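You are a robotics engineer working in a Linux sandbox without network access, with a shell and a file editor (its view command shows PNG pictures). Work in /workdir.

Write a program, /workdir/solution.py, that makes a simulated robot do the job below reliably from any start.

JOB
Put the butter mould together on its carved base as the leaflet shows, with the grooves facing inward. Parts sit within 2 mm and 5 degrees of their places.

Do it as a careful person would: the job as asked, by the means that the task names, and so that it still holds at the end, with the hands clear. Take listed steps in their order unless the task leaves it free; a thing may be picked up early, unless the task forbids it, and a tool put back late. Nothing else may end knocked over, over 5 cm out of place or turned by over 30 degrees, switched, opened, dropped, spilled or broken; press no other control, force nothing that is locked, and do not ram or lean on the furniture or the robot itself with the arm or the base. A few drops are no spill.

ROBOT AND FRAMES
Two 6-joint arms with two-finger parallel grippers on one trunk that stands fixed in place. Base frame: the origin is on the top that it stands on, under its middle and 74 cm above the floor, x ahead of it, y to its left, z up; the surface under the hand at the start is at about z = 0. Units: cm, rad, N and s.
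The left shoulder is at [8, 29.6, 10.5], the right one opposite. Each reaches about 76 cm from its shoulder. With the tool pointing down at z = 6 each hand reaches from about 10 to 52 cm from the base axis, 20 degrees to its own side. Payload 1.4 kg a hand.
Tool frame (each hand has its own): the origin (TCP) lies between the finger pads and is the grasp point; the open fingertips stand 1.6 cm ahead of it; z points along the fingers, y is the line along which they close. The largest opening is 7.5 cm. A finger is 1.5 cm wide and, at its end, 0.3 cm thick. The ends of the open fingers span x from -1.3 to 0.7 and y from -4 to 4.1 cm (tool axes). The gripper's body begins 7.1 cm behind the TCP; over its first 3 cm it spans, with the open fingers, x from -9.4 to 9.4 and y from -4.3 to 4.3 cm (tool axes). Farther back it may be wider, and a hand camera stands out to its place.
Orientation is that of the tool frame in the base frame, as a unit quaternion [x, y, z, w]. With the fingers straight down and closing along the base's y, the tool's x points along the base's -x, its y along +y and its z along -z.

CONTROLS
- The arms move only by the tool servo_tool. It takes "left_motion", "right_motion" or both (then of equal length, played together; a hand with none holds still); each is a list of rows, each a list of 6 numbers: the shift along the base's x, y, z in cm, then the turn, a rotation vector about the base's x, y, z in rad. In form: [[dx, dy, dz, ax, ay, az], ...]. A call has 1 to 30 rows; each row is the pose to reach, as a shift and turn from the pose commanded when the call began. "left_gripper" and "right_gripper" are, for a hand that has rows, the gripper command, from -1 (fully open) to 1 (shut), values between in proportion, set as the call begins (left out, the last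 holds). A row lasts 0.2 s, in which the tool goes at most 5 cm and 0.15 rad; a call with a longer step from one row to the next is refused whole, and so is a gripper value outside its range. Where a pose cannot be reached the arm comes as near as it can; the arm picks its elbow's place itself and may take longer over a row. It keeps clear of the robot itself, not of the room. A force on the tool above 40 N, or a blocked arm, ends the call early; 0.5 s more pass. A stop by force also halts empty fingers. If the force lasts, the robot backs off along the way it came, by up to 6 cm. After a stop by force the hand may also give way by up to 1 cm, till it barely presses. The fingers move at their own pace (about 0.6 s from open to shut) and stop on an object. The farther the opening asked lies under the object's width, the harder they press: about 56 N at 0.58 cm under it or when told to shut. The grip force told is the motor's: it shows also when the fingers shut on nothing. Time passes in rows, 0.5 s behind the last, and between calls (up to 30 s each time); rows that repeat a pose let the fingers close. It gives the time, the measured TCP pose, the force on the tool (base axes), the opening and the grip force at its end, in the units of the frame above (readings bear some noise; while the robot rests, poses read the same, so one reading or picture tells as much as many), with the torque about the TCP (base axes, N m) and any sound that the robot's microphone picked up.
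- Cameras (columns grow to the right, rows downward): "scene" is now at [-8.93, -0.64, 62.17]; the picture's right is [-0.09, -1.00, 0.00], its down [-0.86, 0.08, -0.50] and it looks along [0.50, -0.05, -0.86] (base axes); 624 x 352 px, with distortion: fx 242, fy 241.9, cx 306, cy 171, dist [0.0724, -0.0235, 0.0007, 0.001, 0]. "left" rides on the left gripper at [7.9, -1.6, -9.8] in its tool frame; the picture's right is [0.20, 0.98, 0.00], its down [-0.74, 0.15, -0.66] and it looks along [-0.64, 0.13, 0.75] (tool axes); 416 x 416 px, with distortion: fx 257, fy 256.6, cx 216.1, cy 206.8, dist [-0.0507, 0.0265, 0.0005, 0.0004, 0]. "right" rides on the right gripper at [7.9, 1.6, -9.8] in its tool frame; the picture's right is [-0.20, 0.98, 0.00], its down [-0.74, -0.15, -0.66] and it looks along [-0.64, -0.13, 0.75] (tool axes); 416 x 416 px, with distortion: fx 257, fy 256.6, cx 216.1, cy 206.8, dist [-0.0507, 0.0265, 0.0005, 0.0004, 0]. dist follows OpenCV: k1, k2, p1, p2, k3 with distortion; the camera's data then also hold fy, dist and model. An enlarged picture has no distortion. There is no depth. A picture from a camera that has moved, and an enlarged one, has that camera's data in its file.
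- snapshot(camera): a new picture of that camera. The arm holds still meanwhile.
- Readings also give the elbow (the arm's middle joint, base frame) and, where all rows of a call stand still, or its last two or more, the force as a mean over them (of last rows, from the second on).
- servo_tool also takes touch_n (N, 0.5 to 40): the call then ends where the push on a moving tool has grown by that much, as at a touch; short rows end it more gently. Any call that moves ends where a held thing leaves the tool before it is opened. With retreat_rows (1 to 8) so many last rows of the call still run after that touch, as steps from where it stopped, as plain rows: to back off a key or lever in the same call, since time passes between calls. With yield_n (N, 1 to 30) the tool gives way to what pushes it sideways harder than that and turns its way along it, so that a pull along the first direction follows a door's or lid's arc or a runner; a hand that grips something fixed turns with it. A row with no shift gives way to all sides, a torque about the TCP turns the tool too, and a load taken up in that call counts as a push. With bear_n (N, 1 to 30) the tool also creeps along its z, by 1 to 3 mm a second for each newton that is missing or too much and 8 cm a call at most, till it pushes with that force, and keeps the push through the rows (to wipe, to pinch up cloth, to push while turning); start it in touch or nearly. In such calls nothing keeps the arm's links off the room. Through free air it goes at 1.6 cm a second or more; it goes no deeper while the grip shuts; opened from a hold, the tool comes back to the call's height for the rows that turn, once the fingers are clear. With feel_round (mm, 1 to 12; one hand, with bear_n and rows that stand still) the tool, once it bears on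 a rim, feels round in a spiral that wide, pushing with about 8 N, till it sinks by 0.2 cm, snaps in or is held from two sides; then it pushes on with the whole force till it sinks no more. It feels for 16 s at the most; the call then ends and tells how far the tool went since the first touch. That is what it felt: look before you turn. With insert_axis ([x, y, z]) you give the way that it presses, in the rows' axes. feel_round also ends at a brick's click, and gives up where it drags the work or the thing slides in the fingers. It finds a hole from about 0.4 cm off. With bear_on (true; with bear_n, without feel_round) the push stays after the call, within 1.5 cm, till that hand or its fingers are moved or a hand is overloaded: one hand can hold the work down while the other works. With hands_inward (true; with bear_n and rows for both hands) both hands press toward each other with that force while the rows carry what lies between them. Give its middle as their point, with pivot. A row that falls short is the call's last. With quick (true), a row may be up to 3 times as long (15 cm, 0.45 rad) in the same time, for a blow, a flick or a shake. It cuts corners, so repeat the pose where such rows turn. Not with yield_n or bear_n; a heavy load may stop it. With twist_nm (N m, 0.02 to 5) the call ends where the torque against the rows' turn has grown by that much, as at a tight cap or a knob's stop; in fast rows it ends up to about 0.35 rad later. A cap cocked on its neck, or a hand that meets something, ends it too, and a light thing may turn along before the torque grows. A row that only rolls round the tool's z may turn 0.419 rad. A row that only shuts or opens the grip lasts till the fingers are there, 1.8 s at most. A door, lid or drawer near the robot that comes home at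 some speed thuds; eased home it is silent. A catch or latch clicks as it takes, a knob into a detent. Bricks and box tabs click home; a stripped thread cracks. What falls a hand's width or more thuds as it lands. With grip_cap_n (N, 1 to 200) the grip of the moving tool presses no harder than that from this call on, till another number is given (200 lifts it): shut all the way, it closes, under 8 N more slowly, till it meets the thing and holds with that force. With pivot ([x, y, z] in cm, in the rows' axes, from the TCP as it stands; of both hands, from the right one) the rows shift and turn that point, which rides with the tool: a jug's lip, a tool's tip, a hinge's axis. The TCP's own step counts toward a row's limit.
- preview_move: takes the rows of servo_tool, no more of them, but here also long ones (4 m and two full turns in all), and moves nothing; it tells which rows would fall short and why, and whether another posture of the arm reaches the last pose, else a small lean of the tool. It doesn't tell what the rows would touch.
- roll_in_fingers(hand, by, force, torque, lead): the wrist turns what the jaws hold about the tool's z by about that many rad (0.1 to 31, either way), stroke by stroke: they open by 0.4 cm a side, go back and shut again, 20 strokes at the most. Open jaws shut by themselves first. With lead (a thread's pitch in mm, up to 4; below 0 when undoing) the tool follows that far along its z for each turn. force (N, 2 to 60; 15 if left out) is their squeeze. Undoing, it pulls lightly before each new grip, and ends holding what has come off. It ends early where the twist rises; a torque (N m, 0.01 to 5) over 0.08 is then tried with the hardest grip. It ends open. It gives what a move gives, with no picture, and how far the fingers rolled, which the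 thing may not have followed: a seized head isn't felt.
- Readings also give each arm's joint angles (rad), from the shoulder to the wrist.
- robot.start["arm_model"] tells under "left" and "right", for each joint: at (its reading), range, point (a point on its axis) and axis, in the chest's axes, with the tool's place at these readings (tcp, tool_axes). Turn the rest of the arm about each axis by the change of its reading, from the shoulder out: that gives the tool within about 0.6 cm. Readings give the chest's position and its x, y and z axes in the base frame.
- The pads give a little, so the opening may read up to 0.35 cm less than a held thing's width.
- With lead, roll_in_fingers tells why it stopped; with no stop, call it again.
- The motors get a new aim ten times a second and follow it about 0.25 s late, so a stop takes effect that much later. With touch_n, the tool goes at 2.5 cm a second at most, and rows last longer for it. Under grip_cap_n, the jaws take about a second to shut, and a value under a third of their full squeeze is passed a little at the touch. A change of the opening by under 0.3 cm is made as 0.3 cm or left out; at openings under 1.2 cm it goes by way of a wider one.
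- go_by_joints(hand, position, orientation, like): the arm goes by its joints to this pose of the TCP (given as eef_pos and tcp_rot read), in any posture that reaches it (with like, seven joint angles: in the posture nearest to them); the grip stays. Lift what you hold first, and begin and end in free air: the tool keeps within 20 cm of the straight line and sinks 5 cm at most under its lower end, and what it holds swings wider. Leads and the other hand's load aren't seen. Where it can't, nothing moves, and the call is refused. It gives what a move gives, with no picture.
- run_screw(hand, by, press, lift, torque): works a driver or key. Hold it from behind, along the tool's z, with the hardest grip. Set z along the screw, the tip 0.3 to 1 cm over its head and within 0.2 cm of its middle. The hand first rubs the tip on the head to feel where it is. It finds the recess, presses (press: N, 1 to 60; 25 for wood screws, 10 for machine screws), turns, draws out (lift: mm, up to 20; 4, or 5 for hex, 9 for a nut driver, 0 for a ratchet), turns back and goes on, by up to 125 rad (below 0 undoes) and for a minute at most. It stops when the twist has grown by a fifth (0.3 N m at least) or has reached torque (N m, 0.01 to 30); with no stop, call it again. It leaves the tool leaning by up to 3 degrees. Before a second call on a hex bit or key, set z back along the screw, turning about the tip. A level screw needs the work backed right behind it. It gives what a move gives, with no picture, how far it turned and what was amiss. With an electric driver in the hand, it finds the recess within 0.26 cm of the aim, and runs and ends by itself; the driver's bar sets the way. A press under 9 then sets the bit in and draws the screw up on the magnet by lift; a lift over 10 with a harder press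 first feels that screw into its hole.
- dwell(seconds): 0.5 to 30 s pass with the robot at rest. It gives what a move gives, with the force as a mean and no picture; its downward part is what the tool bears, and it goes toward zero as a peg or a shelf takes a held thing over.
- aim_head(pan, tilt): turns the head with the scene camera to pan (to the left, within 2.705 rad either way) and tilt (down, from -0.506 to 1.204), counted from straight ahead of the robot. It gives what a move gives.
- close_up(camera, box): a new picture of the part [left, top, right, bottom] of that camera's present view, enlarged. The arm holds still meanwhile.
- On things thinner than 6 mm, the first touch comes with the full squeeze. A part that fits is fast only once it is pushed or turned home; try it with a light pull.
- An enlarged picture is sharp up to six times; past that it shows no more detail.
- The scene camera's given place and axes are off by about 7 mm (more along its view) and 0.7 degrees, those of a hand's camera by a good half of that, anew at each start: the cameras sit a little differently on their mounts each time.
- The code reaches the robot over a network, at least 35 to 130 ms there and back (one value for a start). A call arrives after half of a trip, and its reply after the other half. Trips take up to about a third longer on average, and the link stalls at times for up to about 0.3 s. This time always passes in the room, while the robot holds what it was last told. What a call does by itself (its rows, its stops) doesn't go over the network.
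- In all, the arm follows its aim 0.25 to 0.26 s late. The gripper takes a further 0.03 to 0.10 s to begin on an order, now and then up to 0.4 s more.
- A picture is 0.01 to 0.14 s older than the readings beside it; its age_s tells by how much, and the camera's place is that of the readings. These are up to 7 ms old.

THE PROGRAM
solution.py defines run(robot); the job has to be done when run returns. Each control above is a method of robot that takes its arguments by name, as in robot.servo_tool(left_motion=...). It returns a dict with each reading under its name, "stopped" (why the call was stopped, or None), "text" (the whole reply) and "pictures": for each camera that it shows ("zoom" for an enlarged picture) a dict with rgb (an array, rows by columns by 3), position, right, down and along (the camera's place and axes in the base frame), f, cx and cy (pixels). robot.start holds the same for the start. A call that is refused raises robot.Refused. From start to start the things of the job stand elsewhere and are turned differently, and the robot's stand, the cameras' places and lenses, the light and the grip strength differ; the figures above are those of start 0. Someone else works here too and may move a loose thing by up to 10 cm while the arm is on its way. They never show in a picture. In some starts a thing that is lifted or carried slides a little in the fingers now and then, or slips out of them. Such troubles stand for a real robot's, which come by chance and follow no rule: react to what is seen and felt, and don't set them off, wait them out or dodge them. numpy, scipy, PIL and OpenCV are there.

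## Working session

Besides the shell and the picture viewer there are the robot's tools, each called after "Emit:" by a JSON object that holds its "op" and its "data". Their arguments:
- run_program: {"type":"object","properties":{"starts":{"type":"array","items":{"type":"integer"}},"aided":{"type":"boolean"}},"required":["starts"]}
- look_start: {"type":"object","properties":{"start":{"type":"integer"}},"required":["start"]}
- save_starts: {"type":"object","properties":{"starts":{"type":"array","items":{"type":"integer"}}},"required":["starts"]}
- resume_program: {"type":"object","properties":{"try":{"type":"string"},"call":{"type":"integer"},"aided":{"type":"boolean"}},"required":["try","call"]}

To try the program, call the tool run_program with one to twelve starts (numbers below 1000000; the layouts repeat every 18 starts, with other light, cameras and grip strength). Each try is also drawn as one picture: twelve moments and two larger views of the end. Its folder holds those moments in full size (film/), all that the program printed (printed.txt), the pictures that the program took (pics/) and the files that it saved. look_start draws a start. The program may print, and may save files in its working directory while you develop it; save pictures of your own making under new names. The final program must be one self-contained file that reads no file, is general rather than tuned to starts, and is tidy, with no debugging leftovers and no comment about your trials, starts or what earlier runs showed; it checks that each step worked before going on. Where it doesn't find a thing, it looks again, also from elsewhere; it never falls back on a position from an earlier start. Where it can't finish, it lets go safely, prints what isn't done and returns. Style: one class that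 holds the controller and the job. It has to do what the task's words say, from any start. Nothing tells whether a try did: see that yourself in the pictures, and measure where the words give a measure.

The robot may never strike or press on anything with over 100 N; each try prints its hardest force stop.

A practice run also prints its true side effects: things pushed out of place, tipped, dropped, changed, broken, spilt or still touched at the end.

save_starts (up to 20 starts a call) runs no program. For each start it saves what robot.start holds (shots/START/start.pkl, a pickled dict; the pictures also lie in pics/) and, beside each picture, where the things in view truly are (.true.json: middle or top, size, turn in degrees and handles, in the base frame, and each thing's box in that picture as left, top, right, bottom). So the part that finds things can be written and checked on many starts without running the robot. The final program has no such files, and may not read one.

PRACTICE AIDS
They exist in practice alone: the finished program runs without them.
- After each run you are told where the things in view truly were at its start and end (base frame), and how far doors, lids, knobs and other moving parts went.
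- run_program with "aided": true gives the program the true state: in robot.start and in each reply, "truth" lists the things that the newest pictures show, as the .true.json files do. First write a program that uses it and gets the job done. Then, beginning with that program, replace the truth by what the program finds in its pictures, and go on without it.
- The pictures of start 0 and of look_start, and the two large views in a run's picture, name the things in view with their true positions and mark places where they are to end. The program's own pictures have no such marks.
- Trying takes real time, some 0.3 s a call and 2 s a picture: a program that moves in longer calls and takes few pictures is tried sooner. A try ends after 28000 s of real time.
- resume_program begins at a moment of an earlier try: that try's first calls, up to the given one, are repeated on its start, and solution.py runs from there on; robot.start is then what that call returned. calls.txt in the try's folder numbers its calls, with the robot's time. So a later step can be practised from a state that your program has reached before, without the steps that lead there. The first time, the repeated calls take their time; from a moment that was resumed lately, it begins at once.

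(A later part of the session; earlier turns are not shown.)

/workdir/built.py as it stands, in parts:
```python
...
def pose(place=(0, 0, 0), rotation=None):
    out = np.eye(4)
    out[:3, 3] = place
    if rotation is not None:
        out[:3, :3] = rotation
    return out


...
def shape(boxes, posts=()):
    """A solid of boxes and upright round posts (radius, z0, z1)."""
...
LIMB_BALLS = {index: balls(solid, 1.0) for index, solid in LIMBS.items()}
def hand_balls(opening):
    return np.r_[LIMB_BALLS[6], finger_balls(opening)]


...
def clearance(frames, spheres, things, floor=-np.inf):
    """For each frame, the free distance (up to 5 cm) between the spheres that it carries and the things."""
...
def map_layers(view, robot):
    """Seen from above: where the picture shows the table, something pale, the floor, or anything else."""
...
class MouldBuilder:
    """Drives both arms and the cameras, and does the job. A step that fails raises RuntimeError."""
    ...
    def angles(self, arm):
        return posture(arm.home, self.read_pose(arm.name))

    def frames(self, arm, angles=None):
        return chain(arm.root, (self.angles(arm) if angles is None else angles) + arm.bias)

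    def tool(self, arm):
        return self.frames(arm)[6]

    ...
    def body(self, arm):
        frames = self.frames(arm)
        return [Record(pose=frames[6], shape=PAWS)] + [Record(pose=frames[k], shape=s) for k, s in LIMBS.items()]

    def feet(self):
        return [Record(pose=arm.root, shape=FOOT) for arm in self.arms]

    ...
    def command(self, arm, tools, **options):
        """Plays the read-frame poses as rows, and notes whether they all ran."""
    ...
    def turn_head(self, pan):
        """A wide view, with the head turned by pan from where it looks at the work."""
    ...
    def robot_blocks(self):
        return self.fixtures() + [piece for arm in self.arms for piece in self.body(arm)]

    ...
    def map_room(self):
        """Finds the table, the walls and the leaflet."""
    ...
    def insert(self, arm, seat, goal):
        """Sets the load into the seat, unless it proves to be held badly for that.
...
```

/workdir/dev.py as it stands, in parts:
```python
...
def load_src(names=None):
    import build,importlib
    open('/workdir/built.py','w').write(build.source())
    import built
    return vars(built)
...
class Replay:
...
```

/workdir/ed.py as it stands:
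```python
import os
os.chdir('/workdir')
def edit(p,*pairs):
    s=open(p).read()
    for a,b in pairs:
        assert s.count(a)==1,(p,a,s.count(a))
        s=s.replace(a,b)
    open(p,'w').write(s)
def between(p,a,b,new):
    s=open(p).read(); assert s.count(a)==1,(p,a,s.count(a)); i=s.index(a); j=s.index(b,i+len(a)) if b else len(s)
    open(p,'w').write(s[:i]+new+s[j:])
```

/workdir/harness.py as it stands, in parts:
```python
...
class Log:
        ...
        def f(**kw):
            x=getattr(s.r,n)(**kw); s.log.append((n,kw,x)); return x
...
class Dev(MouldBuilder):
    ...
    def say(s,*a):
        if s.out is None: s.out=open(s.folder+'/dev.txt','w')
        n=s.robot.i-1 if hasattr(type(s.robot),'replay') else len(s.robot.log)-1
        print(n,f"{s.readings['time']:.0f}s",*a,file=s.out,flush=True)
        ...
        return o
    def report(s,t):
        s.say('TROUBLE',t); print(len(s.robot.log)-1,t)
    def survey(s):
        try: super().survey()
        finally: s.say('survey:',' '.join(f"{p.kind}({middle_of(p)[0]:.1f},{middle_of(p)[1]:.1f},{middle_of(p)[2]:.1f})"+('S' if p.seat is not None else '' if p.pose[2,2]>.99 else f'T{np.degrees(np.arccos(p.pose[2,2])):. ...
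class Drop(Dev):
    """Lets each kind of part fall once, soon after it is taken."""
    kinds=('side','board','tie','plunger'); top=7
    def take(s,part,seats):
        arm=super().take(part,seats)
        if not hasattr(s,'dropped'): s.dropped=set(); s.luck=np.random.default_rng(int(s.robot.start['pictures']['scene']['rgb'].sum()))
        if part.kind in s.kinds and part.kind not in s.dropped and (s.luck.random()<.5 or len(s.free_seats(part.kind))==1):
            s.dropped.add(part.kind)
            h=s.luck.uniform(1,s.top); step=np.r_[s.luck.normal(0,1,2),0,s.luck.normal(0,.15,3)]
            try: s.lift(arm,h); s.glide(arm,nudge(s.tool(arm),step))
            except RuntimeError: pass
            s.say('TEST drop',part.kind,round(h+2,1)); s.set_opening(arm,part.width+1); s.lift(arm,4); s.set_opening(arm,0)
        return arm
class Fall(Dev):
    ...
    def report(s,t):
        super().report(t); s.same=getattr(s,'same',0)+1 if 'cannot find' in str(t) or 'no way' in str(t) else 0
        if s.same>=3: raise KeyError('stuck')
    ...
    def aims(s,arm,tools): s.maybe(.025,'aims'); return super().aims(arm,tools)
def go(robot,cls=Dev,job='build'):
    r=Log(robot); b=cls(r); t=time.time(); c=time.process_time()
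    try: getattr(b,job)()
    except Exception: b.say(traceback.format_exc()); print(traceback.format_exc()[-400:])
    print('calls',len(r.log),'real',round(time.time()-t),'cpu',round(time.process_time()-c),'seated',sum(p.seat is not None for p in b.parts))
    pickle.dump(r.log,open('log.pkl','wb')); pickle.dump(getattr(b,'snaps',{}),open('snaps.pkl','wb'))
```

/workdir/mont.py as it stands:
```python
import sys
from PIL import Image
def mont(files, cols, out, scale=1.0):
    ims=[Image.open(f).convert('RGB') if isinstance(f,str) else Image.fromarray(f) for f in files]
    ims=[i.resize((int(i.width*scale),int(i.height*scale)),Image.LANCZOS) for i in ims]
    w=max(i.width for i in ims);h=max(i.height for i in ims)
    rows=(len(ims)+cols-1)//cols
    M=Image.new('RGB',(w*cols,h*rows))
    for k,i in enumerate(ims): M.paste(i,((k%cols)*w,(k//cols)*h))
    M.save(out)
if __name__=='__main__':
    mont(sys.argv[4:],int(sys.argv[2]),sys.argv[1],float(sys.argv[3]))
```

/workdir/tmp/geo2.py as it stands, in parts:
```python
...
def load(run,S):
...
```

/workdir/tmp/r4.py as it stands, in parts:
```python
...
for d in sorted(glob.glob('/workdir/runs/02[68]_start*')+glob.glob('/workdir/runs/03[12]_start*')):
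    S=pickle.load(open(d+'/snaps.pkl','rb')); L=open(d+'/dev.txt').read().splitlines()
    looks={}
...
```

```bash
cd /workdir && awk '$2>100 && $2<470 {printf "%s:%s%s ",$1,$2,substr($4,1,3)}' runs/038_start410/calls.txt; echo; ls runs/038_start410/pics | grep scene.png | tr '\n' ' '
```

```text
59:103.5ser 60:108.2ser 61:113.2ser 62:113.3sna 63:113.5sna 64:115.0ser 65:116.9ser 66:117.0sna 67:118.4ser 68:119.9ser 69:124.0ser 70:125.0ser 71:126.6ser 72:129.6ser 73:132.7ser 74:135.6ser 75:135.7sna 76:135.8sna 77:136.0clo 78:139.9ser 79:143.9ser 80:144.0sna 81:144.2clo 82:148.4ser 83:148.6sna 84:148.7clo 85:153.7ser 86:157.8ser 87:158.9ser 88:162.9ser 89:163.1sna 90:163.2clo 91:168.3ser 92:169.3ser 93:169.4sna 94:169.6clo 95:170.7ser 96:172.5ser 97:172.7sna 98:172.8clo 99:175.3ser 100:178.1ser 101:180.8ser 102:181.7ser 103:184.6ser 104:187.4ser 105:187.6sna 106:187.7sna 107:189.0ser 108:192.4ser 109:192.6sna 110:194.0ser 111:195.4ser 112:199.5ser 113:201.0ser 114:202.5ser 115:205.4ser 116:210.3ser 117:214.7ser 118:214.9sna 119:215.0sna 120:218.3ser 121:218.4sna 122:220.0ser 123:221.9ser 124:223.3ser 125:224.6ser 126:225.7ser 127:227.4ser 128:229.1ser 129:229.2sna 130:232.8ser 131:235.1ser 132:238.2ser 133:241.2ser 134:242.2ser 135:246.3ser 136:250.2ser 137:254.1ser 138:254.2sna 139:254.4sna 140:255.9ser 141:258.8ser 142:259.6ser 143:260.7ser 144:262.7ser 145:263.7ser 146:267.0ser 147:269.5ser 148:273.4ser 149:277.0ser 150:280.7ser 151:280.8sna 152:281.0clo 153:281.2clo 154:281.4clo 155:281.6clo 156:281.8clo 157:283.8ser 158:287.9ser 159:292.0ser 160:295.8ser 161:296.0sna 162:296.2sna 163:297.7ser 164:300.5ser 165:301.6ser 166:302.7ser 167:306.2ser 168:307.5ser 169:308.9ser 170:312.3ser 171:316.3ser 172:320.5ser 173:324.3ser 174:324.6sna 175:324.8clo 176:324.9clo 177:325.1clo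 178:325.2clo 179:325.4clo 180:327.5ser 181:331.6ser 182:335.6ser 183:339.5ser 184:339.6sna 185:339.8sna 186:341.2ser 187:344.3ser 188:345.2ser 189:347.1ser 190:348.7ser 191:352.2ser 192:354.7ser 193:357.2ser 194:361.1ser 195:364.9ser 196:368.6ser 197:368.7sna 198:368.9clo 199:369.1clo 200:369.2clo 201:369.4clo 202:369.6clo 203:371.6ser 204:375.8ser 205:379.6ser 206:383.5ser 207:383.6sna 208:383.8sna 209:385.2ser 210:388.1ser 211:389.6ser 212:390.8ser 213:393.5ser 214:394.5ser 215:397.6ser 216:401.4ser 217:406.0ser 218:408.4ser 219:410.5ser 220:412.6ser 221:414.7ser 222:418.6ser 223:422.5ser 224:426.3ser 225:427.6ser 226:427.7sna 227:427.9clo 228:428.0clo 229:428.2clo 230:428.4clo 231:428.5clo 232:430.2ser 233:431.8ser 234:436.0ser 235:440.0ser 236:443.9ser 237:444.0sna 238:444.2sna 239:445.7ser 240:448.6ser 241:450.6ser 242:451.4ser 243:453.7ser 244:455.4ser 245:458.5ser 246:460.8ser 247:462.7ser 248:463.7ser 249:465.4ser 250:466.8ser 
000_scene.png 008_scene.png 010_scene.png 012_scene.png 013_scene.png 025_scene.png 049_scene.png 067_scene.png 078_scene.png 094_scene.png 129_scene.png 144_scene.png 167_scene.png 181_scene.png 192_scene.png 206_scene.png 216_scene.png 230_scene.png 240_scene.png 261_scene.png 272_scene.png 293_scene.png 303_scene.png 321_scene.png 332_scene.png 345_scene.png 355_scene.png 368_scene.png 378_scene.png 394_scene.png 404_scene.png 421_scene.png 430_scene.png 446_scene.png 463_scene.png 479_scene.png 492_scene.png 509_scene.png 530_scene.png 542_scene.png 567_scene.png 582_scene.png 608_scene.png 622_scene.png 643_scene.png 659_scene.png 681_scene.png 694_scene.png 717_scene.png 
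```

```bash
cd /workdir && python3 - <<'E'
import cv2,numpy as np
ims=[]
for n in ('129','144','167','181','192','261','303','430','446'):
    im=cv2.imread(f'runs/038_start410/pics/{n}_scene.png'); cv2.putText(im,n,(5,25),0,.8,(255,255,255),2); ims.append(im)
cv2.imwrite('tmp/v410.png',np.vstack([np.hstack(ims[k:k+3]) for k in (0,3,6)]))
E
```

```text
(no output)
```

View /workdir/tmp/v410.png

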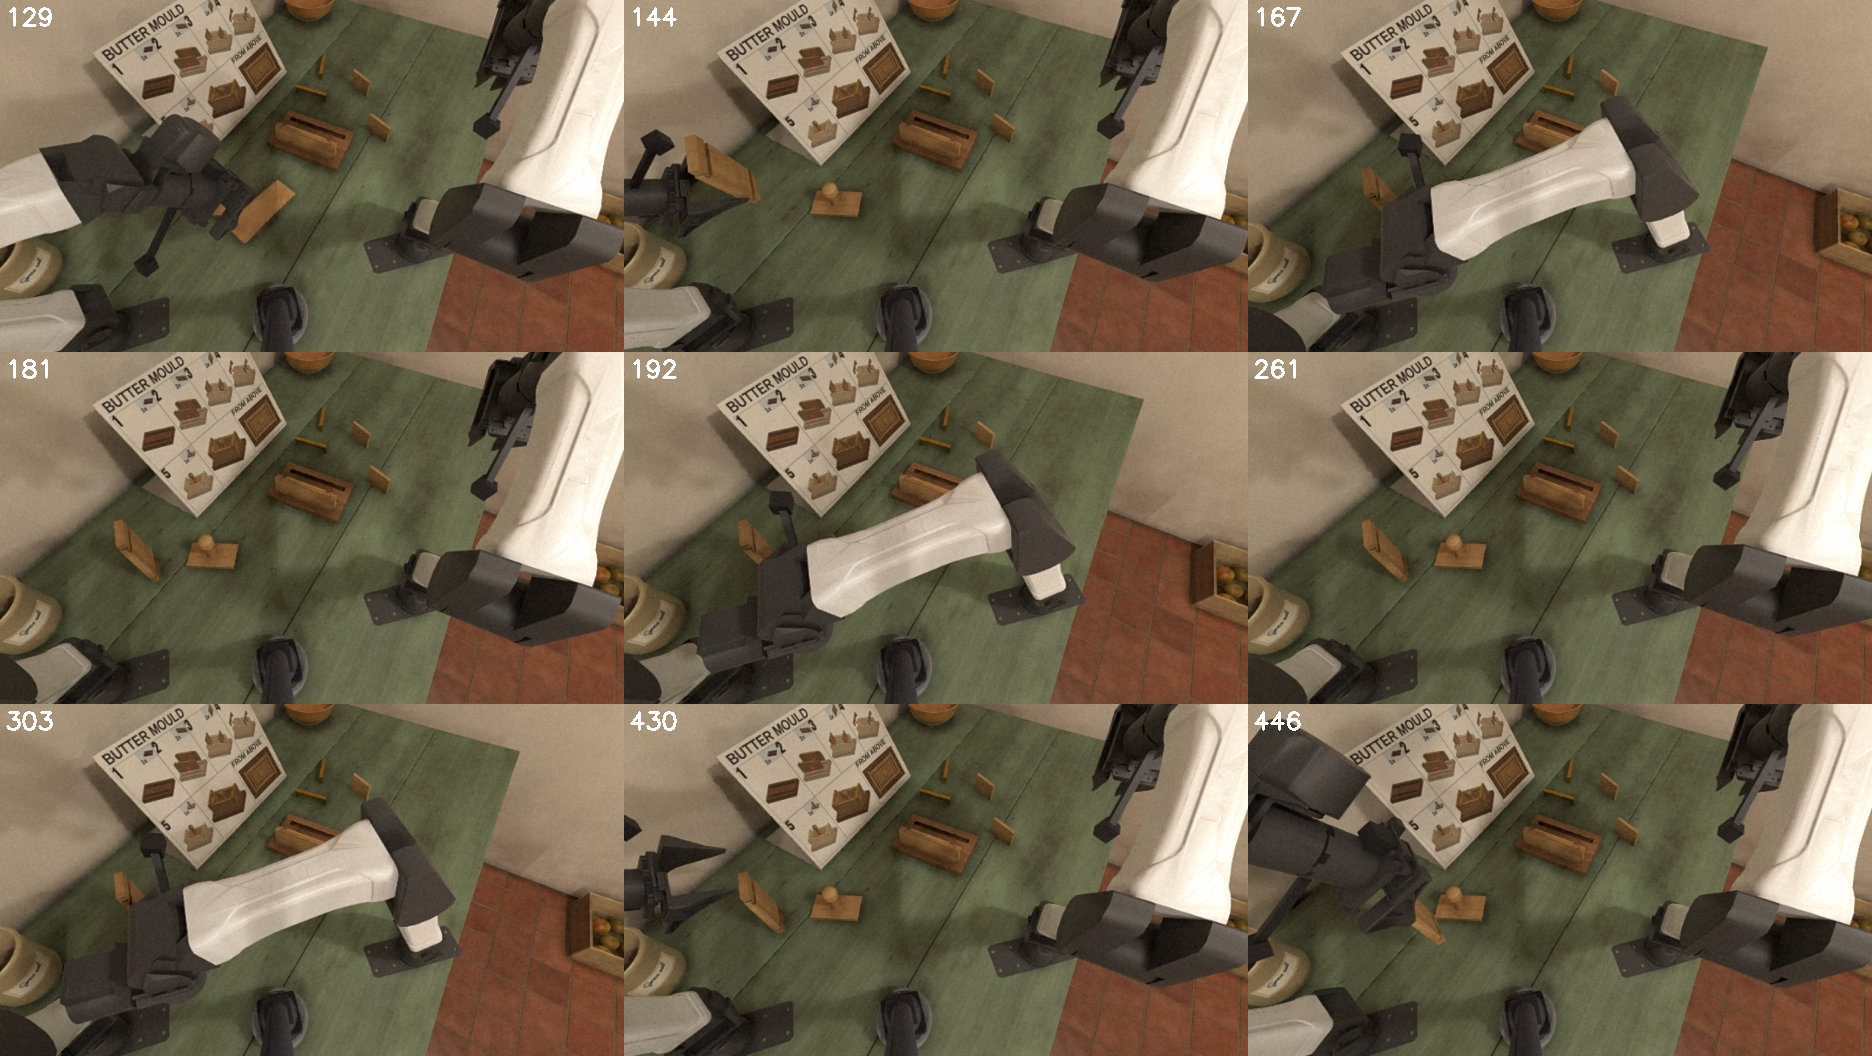

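```bash
cd /workdir && cat build.py; grep -n "class Undo" -A14 harness.py; sed -n 625,705p solution.py 2>/dev/null | head -5; cat src/e_room.py
```

```text
"""python3 build.py [final|dev|<TestClass>]: built.py = the core; solution.py = core + run (final) or core + harness."""
import glob,sys,re
def source(): return ''.join(open(f).read() for f in sorted(glob.glob('/workdir/src/*.py')))
if __name__=='__main__':
    core=source(); open('/workdir/built.py','w').write(core)
    mode=sys.argv[1] if sys.argv[1:] else 'Dev'
    if mode=='final':
        core=re.sub(r'\n    def (note|trace|trace_seat)\(self, \*_\):\n        pass\n','',core)
        core=re.sub(r'\n +self\.(note|trace|trace_seat)\(.*','',core)
        core=core.replace('\n    def report(self, trouble):\n        print(trouble)\n','').replace('self.report(','print(')
        core=core.replace('rgb=picture["rgb"], ','')
        out=core+'\n\ndef run(robot):\n    MouldBuilder(robot).build()\n'
    else:
        out=core+open('/workdir/harness.py').read().split('#TAIL')[1]+f'\ndef run(robot): go(robot,({mode},)[int(robot.start["pictures"]["scene"]["rgb"].sum())%len(({mode},))])\n'
    open('/workdir/solution.py','w').write(out)
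120:class Undo(Dev):
121-    """Once the ties are on: as if a board were seen out of its seat. Then, the plunger never goes in."""
122-    def advance(s,kind):
123-        if kind=='plunger' and not hasattr(s,'undone'):
124-            s.undone=1; s.named('board')[0].seat=None; s.say('TEST unseat'); return
125-        return super().advance(kind)
126-class Quit(Dev):
127-    """Gives up while a part is held."""
128-    def insert(s,arm,seat,goal):
129-        if arm.load.kind=='board':
130-            s.travel(arm,s.raised(arm,s.base().pose@lifted(goal,7)@inverse(arm.load.in_hand),s.base()))
131-            s.give_up(); raise KeyError('quit')
132-        return super().insert(arm,seat,goal)
133-class Jam(Dev):
134-    """Drives each arm against its own body several times, and counts the rounds till it is parked again."""

def map_layers(view, robot):
    """Seen from above: where the picture shows the table, something pale, the floor, or anything else."""
    cells = np.stack(np.meshgrid(*map(np.arange, MAP_SIZE), [0]), -1)[:, :, 0] * CELL + np.r_[MAP_CORNER, 0]
    pixels, depth = project(view, cells)


# ---------------------------------------------------------------- the room

CELL = 0.5
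MAP_CORNER = np.array([-30.0, -90.0])
MAP_SIZE = (300, 360)
POLE = [block(np.eye(4), (-5, 4.5, -4.8, 4.8, 0, 9)),
        block(pose((0, 0, 5), turn(Y * -0.3)), (-3.5, 3.5, -3.5, 3.5, 0, 70))]


def map_layers(view, robot):
    """Seen from above: where the picture shows the table, something pale, the floor, or anything else."""
    cells = np.stack(np.meshgrid(*map(np.arange, MAP_SIZE), [0]), -1)[:, :, 0] * CELL + np.r_[MAP_CORNER, 0]
    pixels, depth = project(view, cells)
    shown = cv2.dilate(silhouette(view, robot), np.ones((7, 7))) == 0
    table = np.hypot(view.red, view.yellow) < 0.11
    pale = ~table & (view.red < 0.25) & (view.yellow < 0)
    floor = view.red - view.yellow > 0.36
    classes = np.dstack([table, pale, floor, ~table]) & shown[..., None]
    pixels = pixels.astype(np.float32)
    layers = cv2.remap(classes.astype(np.float32), pixels[..., 0], pixels[..., 1], cv2.INTER_LINEAR)
    return (layers > 0.5) & (depth > 20)[..., None]


def cell_place(cells):
    return np.asarray(cells, float) * CELL + MAP_CORNER


def disc(radius):
    size = 2 * round(radius / CELL) + 1
    return cv2.getStructuringElement(cv2.MORPH_ELLIPSE, (size, size))


def table_outline(layers):
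    """The table's corners, in map cells."""
    table = cv2.morphologyEx(layers[..., 0].astype(np.uint8), cv2.MORPH_OPEN, disc(1))
    _, labels, stats, _ = cv2.connectedComponentsWithStats(table)
    large = 1 + np.flatnonzero(stats[1:, cv2.CC_STAT_AREA] * CELL ** 2 > 40)
    if not len(large):
        raise RuntimeError("the table is not in view")
    return cv2.approxPolyDP(cv2.convexHull(cv2.findNonZero(np.isin(labels, large).astype(np.uint8))), 4, True)[:, 0]


def find_walls(layers, rim):
    """A wall stands on each edge of the table behind which there is something pale and no floor."""
    walls = []
    for start, end in zip(rim, np.roll(rim, -1, 0)):
        along = unit(end - start)
        outward = np.array([along[1], -along[0]])
        probes = (np.linspace(start, end, 60) + outward * 3 / CELL).astype(int)
        probes = probes[((probes >= 0) & (probes < MAP_SIZE)).all(1)]
        _, pale, floor, _ = layers[probes[:, 1], probes[:, 0]].sum(0) * norm(end - start) * CELL / 60
        if pale > 10 and floor < 0.1 * pale:
            frame = flat_pose(*cell_place((start + end) / 2), 0, np.arctan2(outward[1], outward[0]))
            walls.append(block(frame, (-1.5, 50, -100, 100, -50, 150)))
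    return walls


def find_leaflet(layers, inside):
    """The leaflet, from its foot: a straight pale edge of 42 cm with table before and beside it."""
    pale = layers[..., 1] & (cv2.erode(inside, disc(4)) > 0)
    evidence = pale.astype(np.float32) - layers[..., 0]
    x, y = np.meshgrid(*[np.arange(-48, 49) * CELL] * 2)
    best = (0, None)
    for yaw in np.arange(-180, 180, 2) * DEG:
        along, behind = x * np.cos(yaw) + y * np.sin(yaw), y * np.cos(yaw) - x * np.sin(yaw)
        face = (np.abs(along) < 21) & (behind > 0) & (behind < 1.5)
        around = (np.abs(along) < 23) & (behind > -1.5) & (behind < np.where(np.abs(along) < 21, 0, 1))
        pattern = np.where(face, 1 / face.sum(), -0.3 * around / around.sum()).astype(np.float32)
        _, score, _, cell = cv2.minMaxLoc(cv2.matchTemplate(evidence, pattern, cv2.TM_CCORR))
        if score > best[0]:
            best = (score, flat_pose(*cell_place(np.add(cell, 48)), 0, yaw))
    if best[0] < 0.7:
        return []
    return [block(best[1] @ pose(rotation=turn(X * -27 * DEG)), (-22, 22, -1, 25, -12, 31))]
```

```bash
cd /workdir && python3 - <<'E'
from ed import edit
edit('harness.py',('''class Drop(Dev):''','''    def command(s,arm,tools,**k):
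        super().command(arm,tools,**k)
        if arm.stopped and 'other arm' in arm.stopped:
            other=[a for a in s.arms if a is not arm][0]; f=s.frames(arm,s.angles(arm)[None]); out=[]
            for k,b in ((2,LIMB_BALLS[2]),(3,LIMB_BALLS[3]),(6,hand_balls(arm.opening))):
                out.append((k,[round(float(clearance(f[:,k],b,[p])[0]),1) for p in s.body(other)+[s.feet()[s.arms.index(other)]]]))
            s.say('GUARD',out,s.angles(arm),s.tool(arm)[:3,3],s.angles(other)); print('GUARD',out)
            s.guards=getattr(s,'guards',0)+1
            if s.guards>=4: raise KeyError('enough')
class Drop(Dev):'''))
E
python3 build.py Dev
```

```text
(no output)
```

Emit:
{"op": "resume_program", "data": {"try": "038_start410", "call": 150}}

```text
start 410: the program crashed; ended at 281 s after 0 calls; force stops 0; side effects: none; picture: runs/040_start410/film.png
truly, at the start (base frame, cm): carved mould base middle [41.4, -13.8, 1.1], turned -150.0 degrees; grooved mould side middle [16.5, -9.5, 3.1], turned -34.0 degrees; mould end board middle [37.1, -34.8, 2.7], turned -65.0 degrees; brass tie middle [56.2, -21.5, 1.3], turned -38.0 degrees; grooved mould side middle [20.4, -1.4, 3.1], turned -45.0 degrees; mould end board middle [54.9, -36.6, 2.7], turned -69.0 degrees; brass tie middle [67.2, -28.6, 1.3], turned 66.0 degrees; butter plunger middle [31.2, 3.4, 4.2], turned -108.0 degrees; coarse salt crock middle [21.2, 45.3, 6.0], turned -30.0 degrees; butter mould leaflet middle [60.7, 4.7, 13.3], turned -46.0 degrees
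truly, at the end (base frame, cm): carved mould base middle [39.2, -16.9, 1.1], turned -130.0 degrees; grooved mould side middle [36.4, -14.5, 4.5], turned -130.0 degrees; mould end board middle [37.1, -34.8, 2.7], turned -65.0 degrees; brass tie middle [56.2, -21.5, 1.3], turned -38.0 degrees; grooved mould side middle [27.0, 22.6, 8.0], turned 99.0 degrees; mould end board middle [54.9, -36.6, 2.7], turned -69.0 degrees; brass tie middle [67.2, -28.6, 1.3], turned 66.0 degrees; butter plunger middle [27.0, 10.0, 4.2], turned -108.0 degrees; coarse salt crock middle [21.1, 45.3, 6.0], turned -30.0 degrees
Traceback (most recent call last):
  File "solution.py", line 2228, in run
    def run(robot): go(robot,(Dev,)[int(robot.start["pictures"]["scene"]["rgb"].sum())%len((Dev,))])
                                        ~~~~~~~~~~~~~~~~~~~~~~~^^^^^^^^^
KeyError: 'scene'
```

```bash
cd /workdir && python3 - <<'E'
from ed import edit
edit('harness.py',('''def go(robot,cls=Dev,job='build'):
''','''def fill(robot):
    for c in ('scene','left','right'):
        if c not in robot.start['pictures']: robot.start['pictures'][c]=robot.snapshot(camera=c)['pictures'][c]
    return int(robot.start['pictures']['scene']['rgb'].sum())
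def go(robot,cls=Dev,job='build'):
'''))
edit('build.py',('[int(robot.start["pictures"]["scene"]["rgb"].sum())%len','[fill(robot)%len'))
E
python3 build.py Dev; tail -1 solution.py
```

```text
def run(robot): go(robot,(Dev,)[fill(robot)%len((Dev,))])
```

Emit:
{"op": "resume_program", "data": {"try": "038_start410", "call": 150}}

```text
start 410: the program ran to its end; ended at 1683 s after 1552 calls; force stops 0; side effects: none; picture: runs/041_start410/film.png
truly, at the start (base frame, cm): carved mould base middle [41.4, -13.8, 1.1], turned -150.0 degrees; grooved mould side middle [16.5, -9.5, 3.1], turned -34.0 degrees; mould end board middle [37.1, -34.8, 2.7], turned -65.0 degrees; brass tie middle [56.2, -21.5, 1.3], turned -38.0 degrees; grooved mould side middle [20.4, -1.4, 3.1], turned -45.0 degrees; mould end board middle [54.9, -36.6, 2.7], turned -69.0 degrees; brass tie middle [67.2, -28.6, 1.3], turned 66.0 degrees; butter plunger middle [31.2, 3.4, 4.2], turned -108.0 degrees; coarse salt crock middle [21.2, 45.3, 6.0], turned -30.0 degrees; butter mould leaflet middle [60.7, 4.7, 13.3], turned -46.0 degrees
truly, at the end (base frame, cm): carved mould base middle [39.2, -16.9, 1.1], turned -130.0 degrees; grooved mould side middle [36.4, -14.5, 4.5], turned -130.0 degrees; mould end board middle [37.1, -34.8, 2.7], turned -65.0 degrees; brass tie middle [56.2, -21.5, 1.3], turned -38.0 degrees; grooved mould side middle [27.0, 22.6, 8.0], turned 99.0 degrees; mould end board middle [54.9, -36.6, 2.7], turned -69.0 degrees; brass tie middle [67.2, -28.6, 1.3], turned 66.0 degrees; butter plunger middle [27.0, 10.0, 4.2], turned -108.0 degrees; coarse salt crock middle [21.1, 45.3, 6.0], turned -30.0 degrees
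56 cannot find: side
107 cannot find: side
158 cannot find: side
210 cannot find: side
262 cannot find: side
313 cannot find: side
364 cannot find: side
416 cannot find: side
467 cannot find: side
519 cannot find: side
570 cannot find: side
622 cannot find: side
674 cannot find: side
725 cannot find: side
776 cannot find: side
827 cannot find: side
878 cannot find: side
930 cannot find: side
981 cannot find: side
1032 cannot find: side
1083 cannot find: side
1135 cannot find: side
1186 cannot find: side
1237 cannot find: side
1288 cannot find: side
1341 cannot find: side
1392 cannot find: side
1443 cannot find: side
1495 cannot find: side
1547 cannot find: side
Not done: 1 x side, 2 x board, 2 x tie, 1 x plunger
calls 1550 real 1431 cpu 301 seated 1
```

```bash
cd /workdir && cat src/f_parts.py; grep -n "survey:" runs/041_start410/dev.txt | head -2
```

```text
# ---------------------------------------------------------------- finding parts

RESTS = {"base": [(0, 0, 0)],
         "side": [(0, 0, 0), (90, 0, 0), (-90, 0, 0)],
         "board": [(0, 0, 0), (0, 90, 0), (90, 0, 0)],
         "tie": [(0, 0, 0), (0, 90, 0), (0, 180, 0), (90, 0, 0)],
         "plunger": [(0, 0, 0), (101, 0, 0), (0, 118, 0)]}
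HALF_TURN = flat_pose(0, 0, 0, np.pi)
TIE_BAR = Z * 2.075
GROOVE = np.array([[(5.8, y, 6.2), (4.9, y, 6.2), (5.8, -0.3, 6.2)] for y in (0.36, 0.52)]
                  + [[(x, 0.7, z) for x in (5.8, 4.9, 6.6)] for z in np.arange(1.5, 6)])


def vertices(kind):
    return np.concatenate(SHAPES[kind].hulls)


def middle_of(part):
    return carry(part.pose, part.shape.bounds.mean(0))


def on_table(kind, rotation, place):
    """The pose in which the part stands on the table, so turned, with its middle over the place."""
    middle = rotation @ SHAPES[kind].bounds.mean(0)
    return pose((place[0] - middle[0], place[1] - middle[1], -(vertices(kind) @ rotation[2]).min()), rotation)


def new_part(kind, frame):
    """rest is the pose expected on the table, or on the base if the part stands there; in_hand is that in the tool."""
    return Record(kind=kind, shape=SHAPES[kind], pose=frame, rest=frame, on_base=False, seat=None, in_hand=None,
                  tries=0, proofs=0)


def loaded_base(riders):
    """The shape of the base with these parts in their seats."""
    boxes = [np.sort(carry(part.seat, box), 0) for part in riders for box in part.shape.boxes[:part.shape.sharp]]
    return shape(np.array(list(SHAPES["base"].boxes) + boxes).transpose(0, 2, 1)) if riders else SHAPES["base"]


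def levelled(frame, rest):
    """The rotation of the rest pose, turned about the vertical to match the frame."""
    return turn(Z * gap(frame, rest)[5]) @ rest[:3, :3]


def table_link(part, shift, angle, rise=0.02):
    return link(part, None, part.rest, (shift, shift, rise, 0.004, 0.004, angle), part.shape.bounds.mean(0))


def wood_left(view, known):
    """Where the picture shows wood or brass that the known things don't account for."""
    covered = cv2.dilate(silhouette(view, known), np.ones((5, 5))) > 0
    return cv2.morphologyEx(((view.wood > 0.5) & ~covered).astype(np.uint8), cv2.MORPH_OPEN, np.ones((2, 2)))


def mismatch(view, part, known):
    """The area round the part, in square cm, over which its silhouette and the picture's wood or brass differ."""
    own, scale = silhouette(view, [part]), view.focal[0] / project(view, middle_of(part))[1]
    others = cv2.dilate(silhouette(view, [other for other in known if other is not part]), np.ones((7, 7)))
    near = (cv2.dilate(own, np.ones((int(4 * scale) | 1,) * 2)) > 0) & (others == 0) & ~view.grey
    extra = view.wood * (cv2.dilate(own, np.ones((3, 3))) == 0)
    lacking = (1 - view.wood) * cv2.erode(own, np.ones((3, 3)))
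    return (extra + lacking)[near].sum() / scale ** 2


def groove_shades(view, side, known):
    """How much darker than the wood beside them a side's grooves are seen: as it is posed, and if turned round."""
    shades, origin, others = [], eye(view)[:3, 3], [other for other in known if other is not side]
    for frame in (side.pose, side.pose @ HALF_TURN):
        probes = carry(frame, np.r_[GROOVE, GROOVE * (-1, 1, 1)])
        lines, (pixels, depth) = probes - origin, project(view, probes)
        free = cast(origin, lines.reshape(-1, 3), others + [Record(pose=frame, shape=side.shape)], 0.01)[0] > 0.995
        light, _, wood, grey = cv2.split(cv2.remap(view.layers, pixels.astype(np.float32), None, cv2.INTER_LINEAR))
        shown = (free.reshape(-1, 3) & in_frame(view, pixels, 2) & (depth > 2)).all(1)
        shown &= ((wood > 0.5) & (grey < 0.1) & (np.linalg.norm(pixels - pixels[:, :1], axis=2) > 3))[:, 1:].all(1)
        contrast = np.log((light[:, 1:].min(1) + 0.002) / (light[:, 0] + 0.002))
        shades.append((np.clip(contrast[shown], 0, 0.8) - 0.2).sum())
    return np.array(shades)


def patches(view, mask, least_area):
    """The patches of the mask that cover at least that many square cm; scale is in pixels per cm."""
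    joined = cv2.morphologyEx(mask.astype(np.uint8), cv2.MORPH_CLOSE, np.ones((5, 5)))
    count, labels, stats, middles = cv2.connectedComponentsWithStats(joined)
    out = []
    for label in range(1, count):
        left, top, width, height, area = stats[label]
        place = ground_point(view, middles[label], 2)
        scale = view.focal[0] / max(project(view, place)[1], 1)
        if area > least_area * scale ** 2:
            out.append(Record(place=place, box=np.array([left, top, left + width, top + height]), scale=scale,
                              mask=labels == label))
    return out


def guesses(view, patch, kind, solid, rest, known):
    """The two poses in which a part of this kind, resting that way, covers the patch best."""
    scale = min(1.0, 5 / patch.scale)
    size = tuple(np.round(view.size * scale).astype(int))
    bare = np.where((silhouette(view, known) > 0) | view.grey, 0, 1 - view.wood)
    layers = cv2.resize(np.dstack([patch.mask, bare]).astype(np.float32), size, interpolation=cv2.INTER_AREA)
    left, top, right, bottom = (patch.box * scale).astype(int) + (0, 0, 80, 80)
    layers = np.pad(layers, ((40, 40), (40, 40), (0, 0)))[top:bottom, left:right]
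    found = []
    for yaw in np.arange(0, 180 if solid is SHAPES[kind] and rest == (0, 0, 0) else 360, 7.5):
        part = Record(shape=solid, pose=on_table(kind, turn(Z * yaw * DEG) @ turn(np.array(rest) * DEG), patch.place))
        mask = silhouette(view, [part], scale)
        x, y, width, height = cv2.boundingRect(mask)
        if not width or width + 4 > layers.shape[1] or height + 4 > layers.shape[0]:
            continue
        mask = np.pad(mask[y:y + height, x:x + width], 2)
        ring = cv2.dilate(mask, np.ones((5, 5))) - mask
        pattern = np.dstack([mask / mask.sum(), 0.5 * ring / ring.sum() - mask / mask.sum()]).astype(np.float32)
        _, score, _, corner = cv2.minMaxLoc(cv2.matchTemplate(layers, pattern, cv2.TM_CCORR))
        shift = (np.add(corner, (left - 38, top - 38)) - (x, y)) / scale
        middle = middle_of(part)
        place = ground_point(view, project(view, middle)[0] + shift, middle[2])
        found.append((score, yaw, on_table(kind, part.pose[:3, :3], place)))
    found = sorted((entry for entry in found if entry[0] > 0.5), key=lambda entry: -entry[0])
    others = [entry for entry in found if 20 < (entry[1] - found[0][1]) % 180 < 160 and entry[0] > 0.85 * found[0][0]]
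    return [entry[2] for entry in found[:1] + others[:1]]


def spot(view, patch, sought, known):
    """The part whose edges and outline match the patch best, or None. sought gives the shape of each kind."""
    best, most = None, 3.0
    unexplained = ~view.grey & (silhouette(view, known) == 0)
    for kind, rest in [(kind, rest) for kind in sought for rest in RESTS[kind]]:
        flips = (0, np.pi) if kind == "side" or sought[kind] is not SHAPES[kind] else (0,)
        for frame, angle in itertools.product(guesses(view, patch, kind, sought[kind], rest, known), flips):
            middle = carry(frame, sought[kind].bounds.mean(0))
            part = new_part(kind, swing(middle, Z * angle) @ frame)
            part.shape = sought[kind]
            result = fit([view], known + [part], [table_link(part, 1, 0.2, 0.6)], (8, 5, 3, 2), 4)
            seen, part.share = support(result, [part])
            inside = (cv2.erode(silhouette(view, [part]), np.ones((3, 3))) > 0) & unexplained
            if not inside.any() or part.share < 0.5:
                continue
            brass = np.median((view.yellow - view.red)[inside]) > 0
            covered = (5 * view.wood[inside] - 4).sum() / patch.scale ** 2
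            merit = seen * (part.share - 0.5) * 4 / patch.scale + covered / 2
            merit *= (1.0 if rest == (0, 0, 0) else 0.85) * (1.0 if brass == (kind == "tie") else 0.5)
            if merit > most:
                place = ground_point(view, project(view, middle_of(part))[0], middle[2])
                part.pose = part.rest = on_table(kind, levelled(part.pose, part.rest), place)
                best, most = part, merit
    return best
16:56 332s survey: board(55.7,-36.3,2.7) board(37.9,-34.7,2.7) plunger(27.6,10.7,4.2) tie(56.9,-21.2,1.3) tie(67.8,-28.2,1.3) base(39.8,-16.7,1.1) side(37.0,-14.3,4.6)S
30:107 378s survey: board(55.8,-36.3,2.7) board(37.9,-34.7,2.7) tie(56.8,-21.2,1.3) tie(67.8,-28.2,1.3) base(39.7,-16.7,1.1) side(36.9,-14.4,4.6)S plunger(27.4,10.2,4.2)
```

```bash
cd /workdir && grep -n "def silhouette" -A11 src/c_vision.py; cat tmp/t_plan.py | head -40; grep -n "class Replay" -A16 *.py tmp/*.py | head -40; python3 - <<'E'
import glob,os
L={}
for d in sorted(glob.glob('/workdir/runs/0[23]*_start*')):
    if os.path.exists(d+'/log.pkl'): L.setdefault(int(d.split('start')[1])%18,[]).append(os.path.basename(d))
print({k:v[-2:] for k,v in sorted(L.items())})
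E
```

```text
87:def silhouette(view, things, scale=1.0):
88-    mask = np.zeros(np.round(view.size[::-1] * scale).astype(int), np.uint8)
89-    frame = eye(view)
90-    for thing in things:
91-        for hull in thing.shape.hulls:
92-            pixels, depth = project(view, carry(thing.pose, hull), frame)
93-            if depth.min() > 1:
94-                spots = np.clip(((pixels + 0.5) * scale - 0.5) * 8, -3e4, 3e4).round().astype(np.int32)
95-                cv2.fillConvexPoly(mask, cv2.convexHull(spots), 1, cv2.LINE_8, 3)
96-    return mask
97-
98-
import sys; sys.path.insert(0,'/workdir')
from dev import *
G=load_src(); globals().update(G)
np.set_printoptions(precision=2,suppress=True,linewidth=170)
LAY=pickle.load(open('tmp/layouts.pkl','rb'))
print({k:len(g.tools) for k,g in GRIPS.items()})
def setup(s):
    d=glob.glob(f'runs/00[89]_start{s}')
    d=d[0] if d else 'runs/009_start0' 
    log=pickle.load(open(d+'/log.pkl','rb')); r=Replay(log); b=MouldBuilder(r)
    r.i=[e[0] for e in log].index('aim_head'); b.readings=log[r.i-1][2]
    b.map_room()
    b.parts=truth_of(LAY[s],G)
    if not glob.glob(f'runs/00[89]_start{s}'):
        o=[o for o in LAY[s] if 'leaflet' in o['name']][0]
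        b.room=[t for t in b.room if t.pose[2,2]>.99]
        f=flat_pose(*o['centre'][:2],0,np.radians(o['yaw']))@pose((0,-9.3,0))
        b.room.append(block(f @ pose(rotation=turn(X * -27 * DEG)), (-22, 22, -1, 25, -12, 31)))
        b.bare=b.table.copy()
    return b
for s in map(int,sys.argv[1:] or range(18)):
    b=setup(s); t=time.time(); out=[]
    for kind in SEATS:
        free=list(SEATS[kind])
        for part in b.named(kind):
            for n in range(4):
                o=b.plan(part,free,b.arms,.07); tw=np.degrees(gap(o.tool,part.pose@o.grip)[5])
                z=o.grip[:3,2]; 
                out.append(f"{kind[:2]}:{o.arm.name[0]}{o.cost:.1f}/{np.degrees(np.arccos(-z[2])):.0f}"+(f'~{tw:.0f}' if abs(tw)>1 else '')+('' if o.seat is not None else f'>({o.goal[0,3]:.0f},{o.goal[1,3]:.0f})'))
                if o.cost==np.inf: break
                part.pose=part.rest=o.goal if o.seat is None else b.base().pose@o.goal
                if o.seat is not None:
                    free=[f for f in free if f is not o.seat]; break
    print(s,round(time.time()-t,1),' '.join(out))
dev.py:21:class Replay:
dev.py-22-    def __init__(s,log): s.log=log; s.i=1; s.start=log[0][2]; s.Refused=KeyError
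dev.py-23-    def __getattr__(s,n):
dev.py-24-        def f(**kw):
dev.py-25-            e=s.log[s.i]; assert e[0]==n,(s.i,e[0],n); s.i+=1; return e[2]
dev.py-26-        return f
dev.py-27-def truth_of(layout,G):
dev.py-28-    import numpy as np
dev.py-29-    return [G['new_part'](o['name'].split()[-1],G['flat_pose'](*o['centre'][:2],0,np.radians(o['yaw']))) for o in layout if o['name'].split()[-1] in G['SHAPES']]
dev.py-30-def compare(G,parts,truth):
dev.py-31-    import numpy as np
dev.py-32-    out=[]
dev.py-33-    for p in parts:
dev.py-34-        t=min((t for t in truth if t.kind==p.kind),key=lambda t:np.linalg.norm(t.pose[:3,3]-p.pose[:3,3]))
dev.py-35-        g=min((G['gap'](p.pose,t.pose@G['flat_pose'](0,0,0,a)) for a in((0,) if p.kind=='side' else(0,np.pi))),key=lambda g:np.linalg.norm(g[3:]))
dev.py-36-        out.append(np.r_[g[:3],np.degrees(g[3:])])
dev.py-37-    return np.array(out)
{0: ['031_start252', '037_start306'], 1: ['031_start253', '037_start307'], 2: ['026_start218', '031_start254'], 3: ['032_start255', '037_start309'], 4: ['026_start220', '032_start256'], 5: ['037_start311', '039_start401'], 6: ['037_start330', '039_start402'], 7: ['032_start259', '037_start295'], 8: ['032_start260', '037_start296'], 9: ['024_start135', '026_start207'], 10: ['022_start118', '023_start136'], 11: ['022_start119', '023_start137'], 12: ['022_start120', '023_start138'], 13: ['037_start301', '037_start319'], 14: ['037_start302', '039_start410'], 15: ['021_start105', '022_start123'], 16: ['026_start214', '026_start232'], 17: ['024_start125', '037_start305']}
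```

```bash
cd /workdir && cat > tmp/t_clutter.py <<'E'
import sys,glob,os,pickle; sys.path.insert(0,'/workdir')
from dev import *
G=load_src(); globals().update(G)
L={}
for d in sorted(glob.glob('/workdir/runs/0[23]*_start*')):
    if os.path.exists(d+'/log.pkl') and os.path.exists(d+'/snaps.pkl'): L.setdefault(int(d.split('start')[1])%18,[]).append(d)
out={}
for k in range(18):
  for d in L.get(k,[])[-3:]:
    log=pickle.load(open(d+'/log.pkl','rb')); snaps=pickle.load(open(d+'/snaps.pkl','rb'))
    if not snaps: continue
    i=[e[0] for e in log].index('aim_head')
    out[os.path.basename(d)]=(log[:1]+log[i-1:i+7],snaps[min(snaps)])
pickle.dump(out,open('tmp/maps.pkl','wb')); print(len(out))
E
python3 tmp/t_clutter.py
cat > tmp/t_clutter2.py <<'E'
import sys,pickle; sys.path.insert(0,'/workdir')
from dev import *
G=load_src(); globals().update(G)
M=pickle.load(open('tmp/maps.pkl','rb')); tiles=[]; seen=set()
for name,(log,snap) in M.items():
    k=int(name.split('start')[1])%18
    if k in seen or k not in (0,4,6,7,9,12,14,16): continue
    seen.add(k)
    r=Replay(log); b=MouldBuilder(r); r.i=2; b.readings=log[1][2]
    views=[b.turn_head(p) for p in (.6,-.6,0)]; r.i=2; b.readings=log[1][2]; b.head.wide=None
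    b.map_room(); parts=pickle.loads(snap)[1]
    known=b.robot_blocks()+parts+[t for t in b.room if t.pose[2,2]<.99]
    lay=np.any([map_layers(v,known) for v in views],0); lay[...,1:]&=~lay[...,:1]
    im=np.zeros(lay.shape[:2]+(3,),np.uint8); im[b.table>0]=60; im[lay[...,0]]=(60,140,60); im[lay[...,3]&(b.table>0)]=(0,0,255); im[lay[...,3]&(b.table==0)]=(120,80,80)
    im=cv2.flip(cv2.rotate(im,cv2.ROTATE_90_COUNTERCLOCKWISE),1).copy(); cv2.putText(im,str(k),(5,20),0,.7,(255,255,255),2); tiles.append(im)
cv2.imwrite('tmp/clutter.png',np.vstack([np.hstack(tiles[:4]),np.hstack(tiles[4:8])]))
E
python3 tmp/t_clutter2.py
```

```text
52
```

View /workdir/tmp/clutter.png

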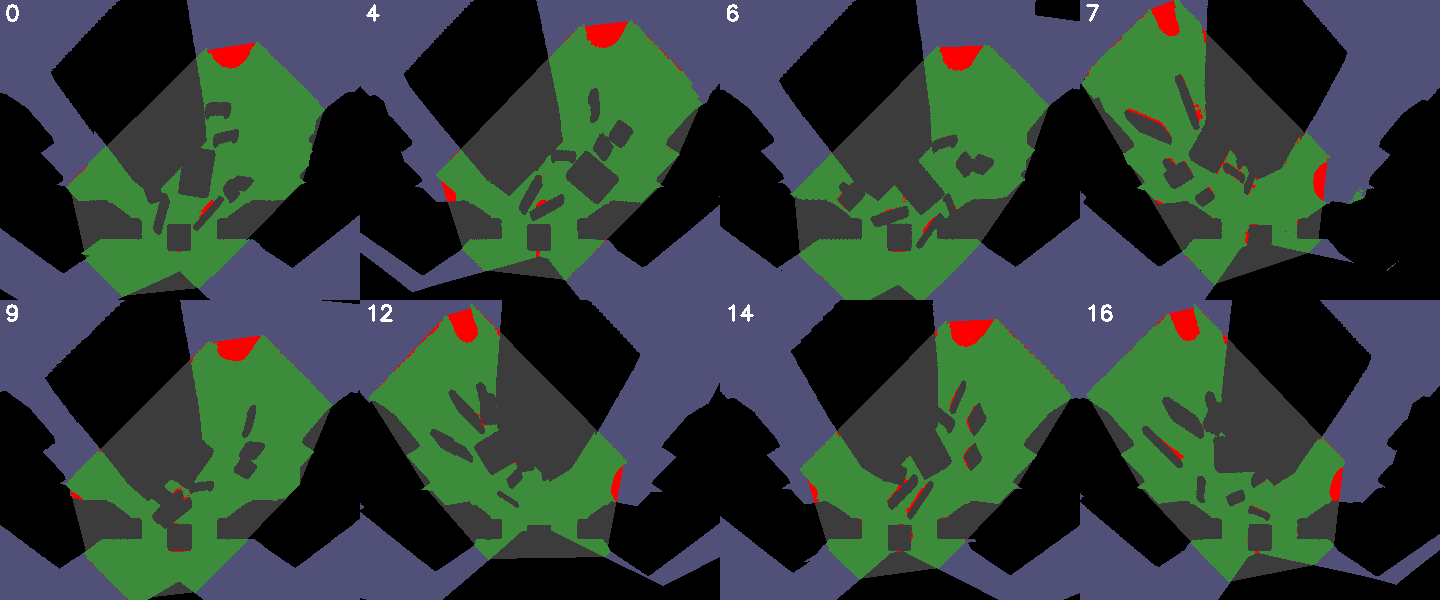

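```bash
cd /workdir && python3 - <<'E'
from ed import edit
edit('src/f_parts.py',('"side": [(0, 0, 0), (90, 0, 0), (-90, 0, 0)],','"side": [(0, 0, 0), (90, 0, 0), (-90, 0, 0), (0, 90, 0), (0, -90, 0)],'))
edit('harness.py',('''    def report(s,t):
        s.say('TROUBLE',t); print(len(s.robot.log)-1,t)
''','''    def report(s,t):
        s.say('TROUBLE',t); print(len(s.robot.log)-1,t)
        s.lostn=getattr(s,'lostn',0)+1 if 'cannot find' in str(t) else 0
        if s.lostn>=4: raise KeyError('stuck')
'''))
E
python3 build.py Dev
```

```text
(no output)
```

Emit:
{"op": "resume_program", "data": {"try": "038_start410", "call": 150}}

```text
start 410: the program ran to its end; ended at 830 s after 331 calls; force stops 0; side effects: none; picture: runs/042_start410/film.png
truly, at the start (base frame, cm): carved mould base middle [41.4, -13.8, 1.1], turned -150.0 degrees; grooved mould side middle [16.5, -9.5, 3.1], turned -34.0 degrees; mould end board middle [37.1, -34.8, 2.7], turned -65.0 degrees; brass tie middle [56.2, -21.5, 1.3], turned -38.0 degrees; grooved mould side middle [20.4, -1.4, 3.1], turned -45.0 degrees; mould end board middle [54.9, -36.6, 2.7], turned -69.0 degrees; brass tie middle [67.2, -28.6, 1.3], turned 66.0 degrees; butter plunger middle [31.2, 3.4, 4.2], turned -108.0 degrees; coarse salt crock middle [21.2, 45.3, 6.0], turned -30.0 degrees; butter mould leaflet middle [60.7, 4.7, 13.3], turned -46.0 degrees
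truly, at the end (base frame, cm): carved mould base middle [39.2, -16.9, 1.1], turned -130.0 degrees; grooved mould side middle [36.3, -14.5, 4.5], turned -130.0 degrees; mould end board middle [35.3, -21.3, 4.9], turned -130.0 degrees; brass tie middle [43.9, -11.3, 7.1], turned -131.0 degrees; grooved mould side middle [42.0, -19.3, 4.5], turned 50.0 degrees; mould end board middle [42.9, -12.5, 4.9], turned -130.0 degrees; brass tie middle [34.3, -22.5, 7.1], turned 50.0 degrees; butter plunger middle [39.1, -16.9, 6.4], turned -130.0 degrees; coarse salt crock middle [21.1, 45.3, 6.0], turned -30.0 degrees
The butter mould is put together.
calls 329 real 483 cpu 37 seated 7
```

```bash
cd /workdir && grep -E "survey|plan side|TROUBLE|GUARD|seat side" runs/042_start410/dev.txt | cut -c1-210 | head -24; grep -n "def effort" -B2 -A12 src/o_plan.py
```

```text
14 290s seat side 312 0.10 [-0.2 -0.1 0.0 | -0.17 0.23 0.09]
14 290s seat side 321 0.32 [-1.2 0.2 3.2 | -22.33 0.18 -0.11]
14 290s seat side 216 0.95 [-0.0 -0.8 0.7 | -0.76 -0.59 0.65]
14 290s seat side 216 0.95 [-0.0 -0.8 0.7 | -0.76 -0.59 0.65]
14 290s survey: base(39.5,-16.4,1.1) board(55.4,-36.1,2.7) board(37.5,-34.4,2.7) tie(56.6,-21.0,1.3) plunger(27.4,10.6,4.2) side(27.5,23.2,8.0)T90 tie(67.5,-28.0,1.3) side(36.8,-14.0,4.6)S
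14 290s plan side at [30.53 23.69] n=1 left cost 13.2 slant 68 twist 0 pad [-3.5  0.   5. ] -> rest [24.01 -5.74  8.  ]
18 305s plan side at [30.57 23.68] n=1 left cost 12.8 slant 60 twist 0 pad [-3.5  0.   5. ] -> rest [24.08 -2.85  8.  ]
27 320s plan side at [30.07 23.85] n=1 left cost 10.4 slant 60 twist 0 pad [-3.5  0.   5. ] -> rest [25.07 -5.93  8.  ]
40 341s plan side at [24.91 -5.54] n=1 right cost 11.6 slant 68 twist 0 pad [0. 0. 5.] -> rest [ 50.31 -43.93   8.  ]
49 364s plan side at [24.89 -5.58] n=1 right cost 11.7 slant 68 twist 0 pad [0. 0. 5.] -> rest [24.28 -7.91  8.  ]
58 379s plan side at [24.68 -5.45] n=1 right cost 11.5 slant 68 twist -0 pad [-0.  0.  5.] -> rest [ 25.1  -13.59   8.  ]
71 397s plan side at [ 25.09 -13.51] n=1 right cost 7.6 slant 38 twist 0 pad [-3.5  0.   5. ] -> seat [ 0.  -3.7  1.4]
77 405s plan side at [ 25.25 -13.58] n=1 right cost 6.3 slant 38 twist 0 pad [-3.5  0.   5. ] -> seat [ 0.  -3.7  1.4]
85 419s plan side at [ 24.93 -13.16] n=1 right cost 2.1 slant 38 twist 0 pad [-3.5  0.   5. ] -> seat [ 0.  -3.7  1.4]
107 454s seat side 283 0.97 [0.3 0.1 0.4 | -0.56 0.20 0.06]
328 829s survey: base(39.4,-16.4,1.1) board(43.2,-11.9,5.0)S board(35.7,-20.9,5.0)S tie(44.2,-10.8,7.1)S plunger(39.3,-16.4,6.5)S side(42.2,-18.8,4.6)S tie(34.6,-22.1,7.1)S side(36.5,-14.0,4.6)S
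8-        return self.named("base")[0]
9-
10:    def effort(self, arm, stations, margin):
11-        """What it costs to pass through these sets of tool poses.
12-
13-        It is more near the joints' limits, when slanted, and where the hand's camera looks past the table.
14-        """
15-        free = leeway(self.angles_for(arm, np.array(stations))).min(0)
16-        height, camera_height = stations[0][..., 2, 3], (stations[0] @ arm.mount)[..., 2, 3]
17-        costs = 60 * np.maximum(0.25 - free, 0) ** 2 + 200 * np.maximum(margin - free, 0)
18-        costs += 2 * (1 + stations[0][..., 2, 2])
19-        return np.where(free > 0.005, costs + np.maximum(1.5 * height - camera_height - 1.5, 0), np.inf)
20-
21-    def access(self, arm, tools, openings, lift, without, margin):
22-        """What it costs to stand in each tool pose, to back off from it and to rise from it by lift.
```

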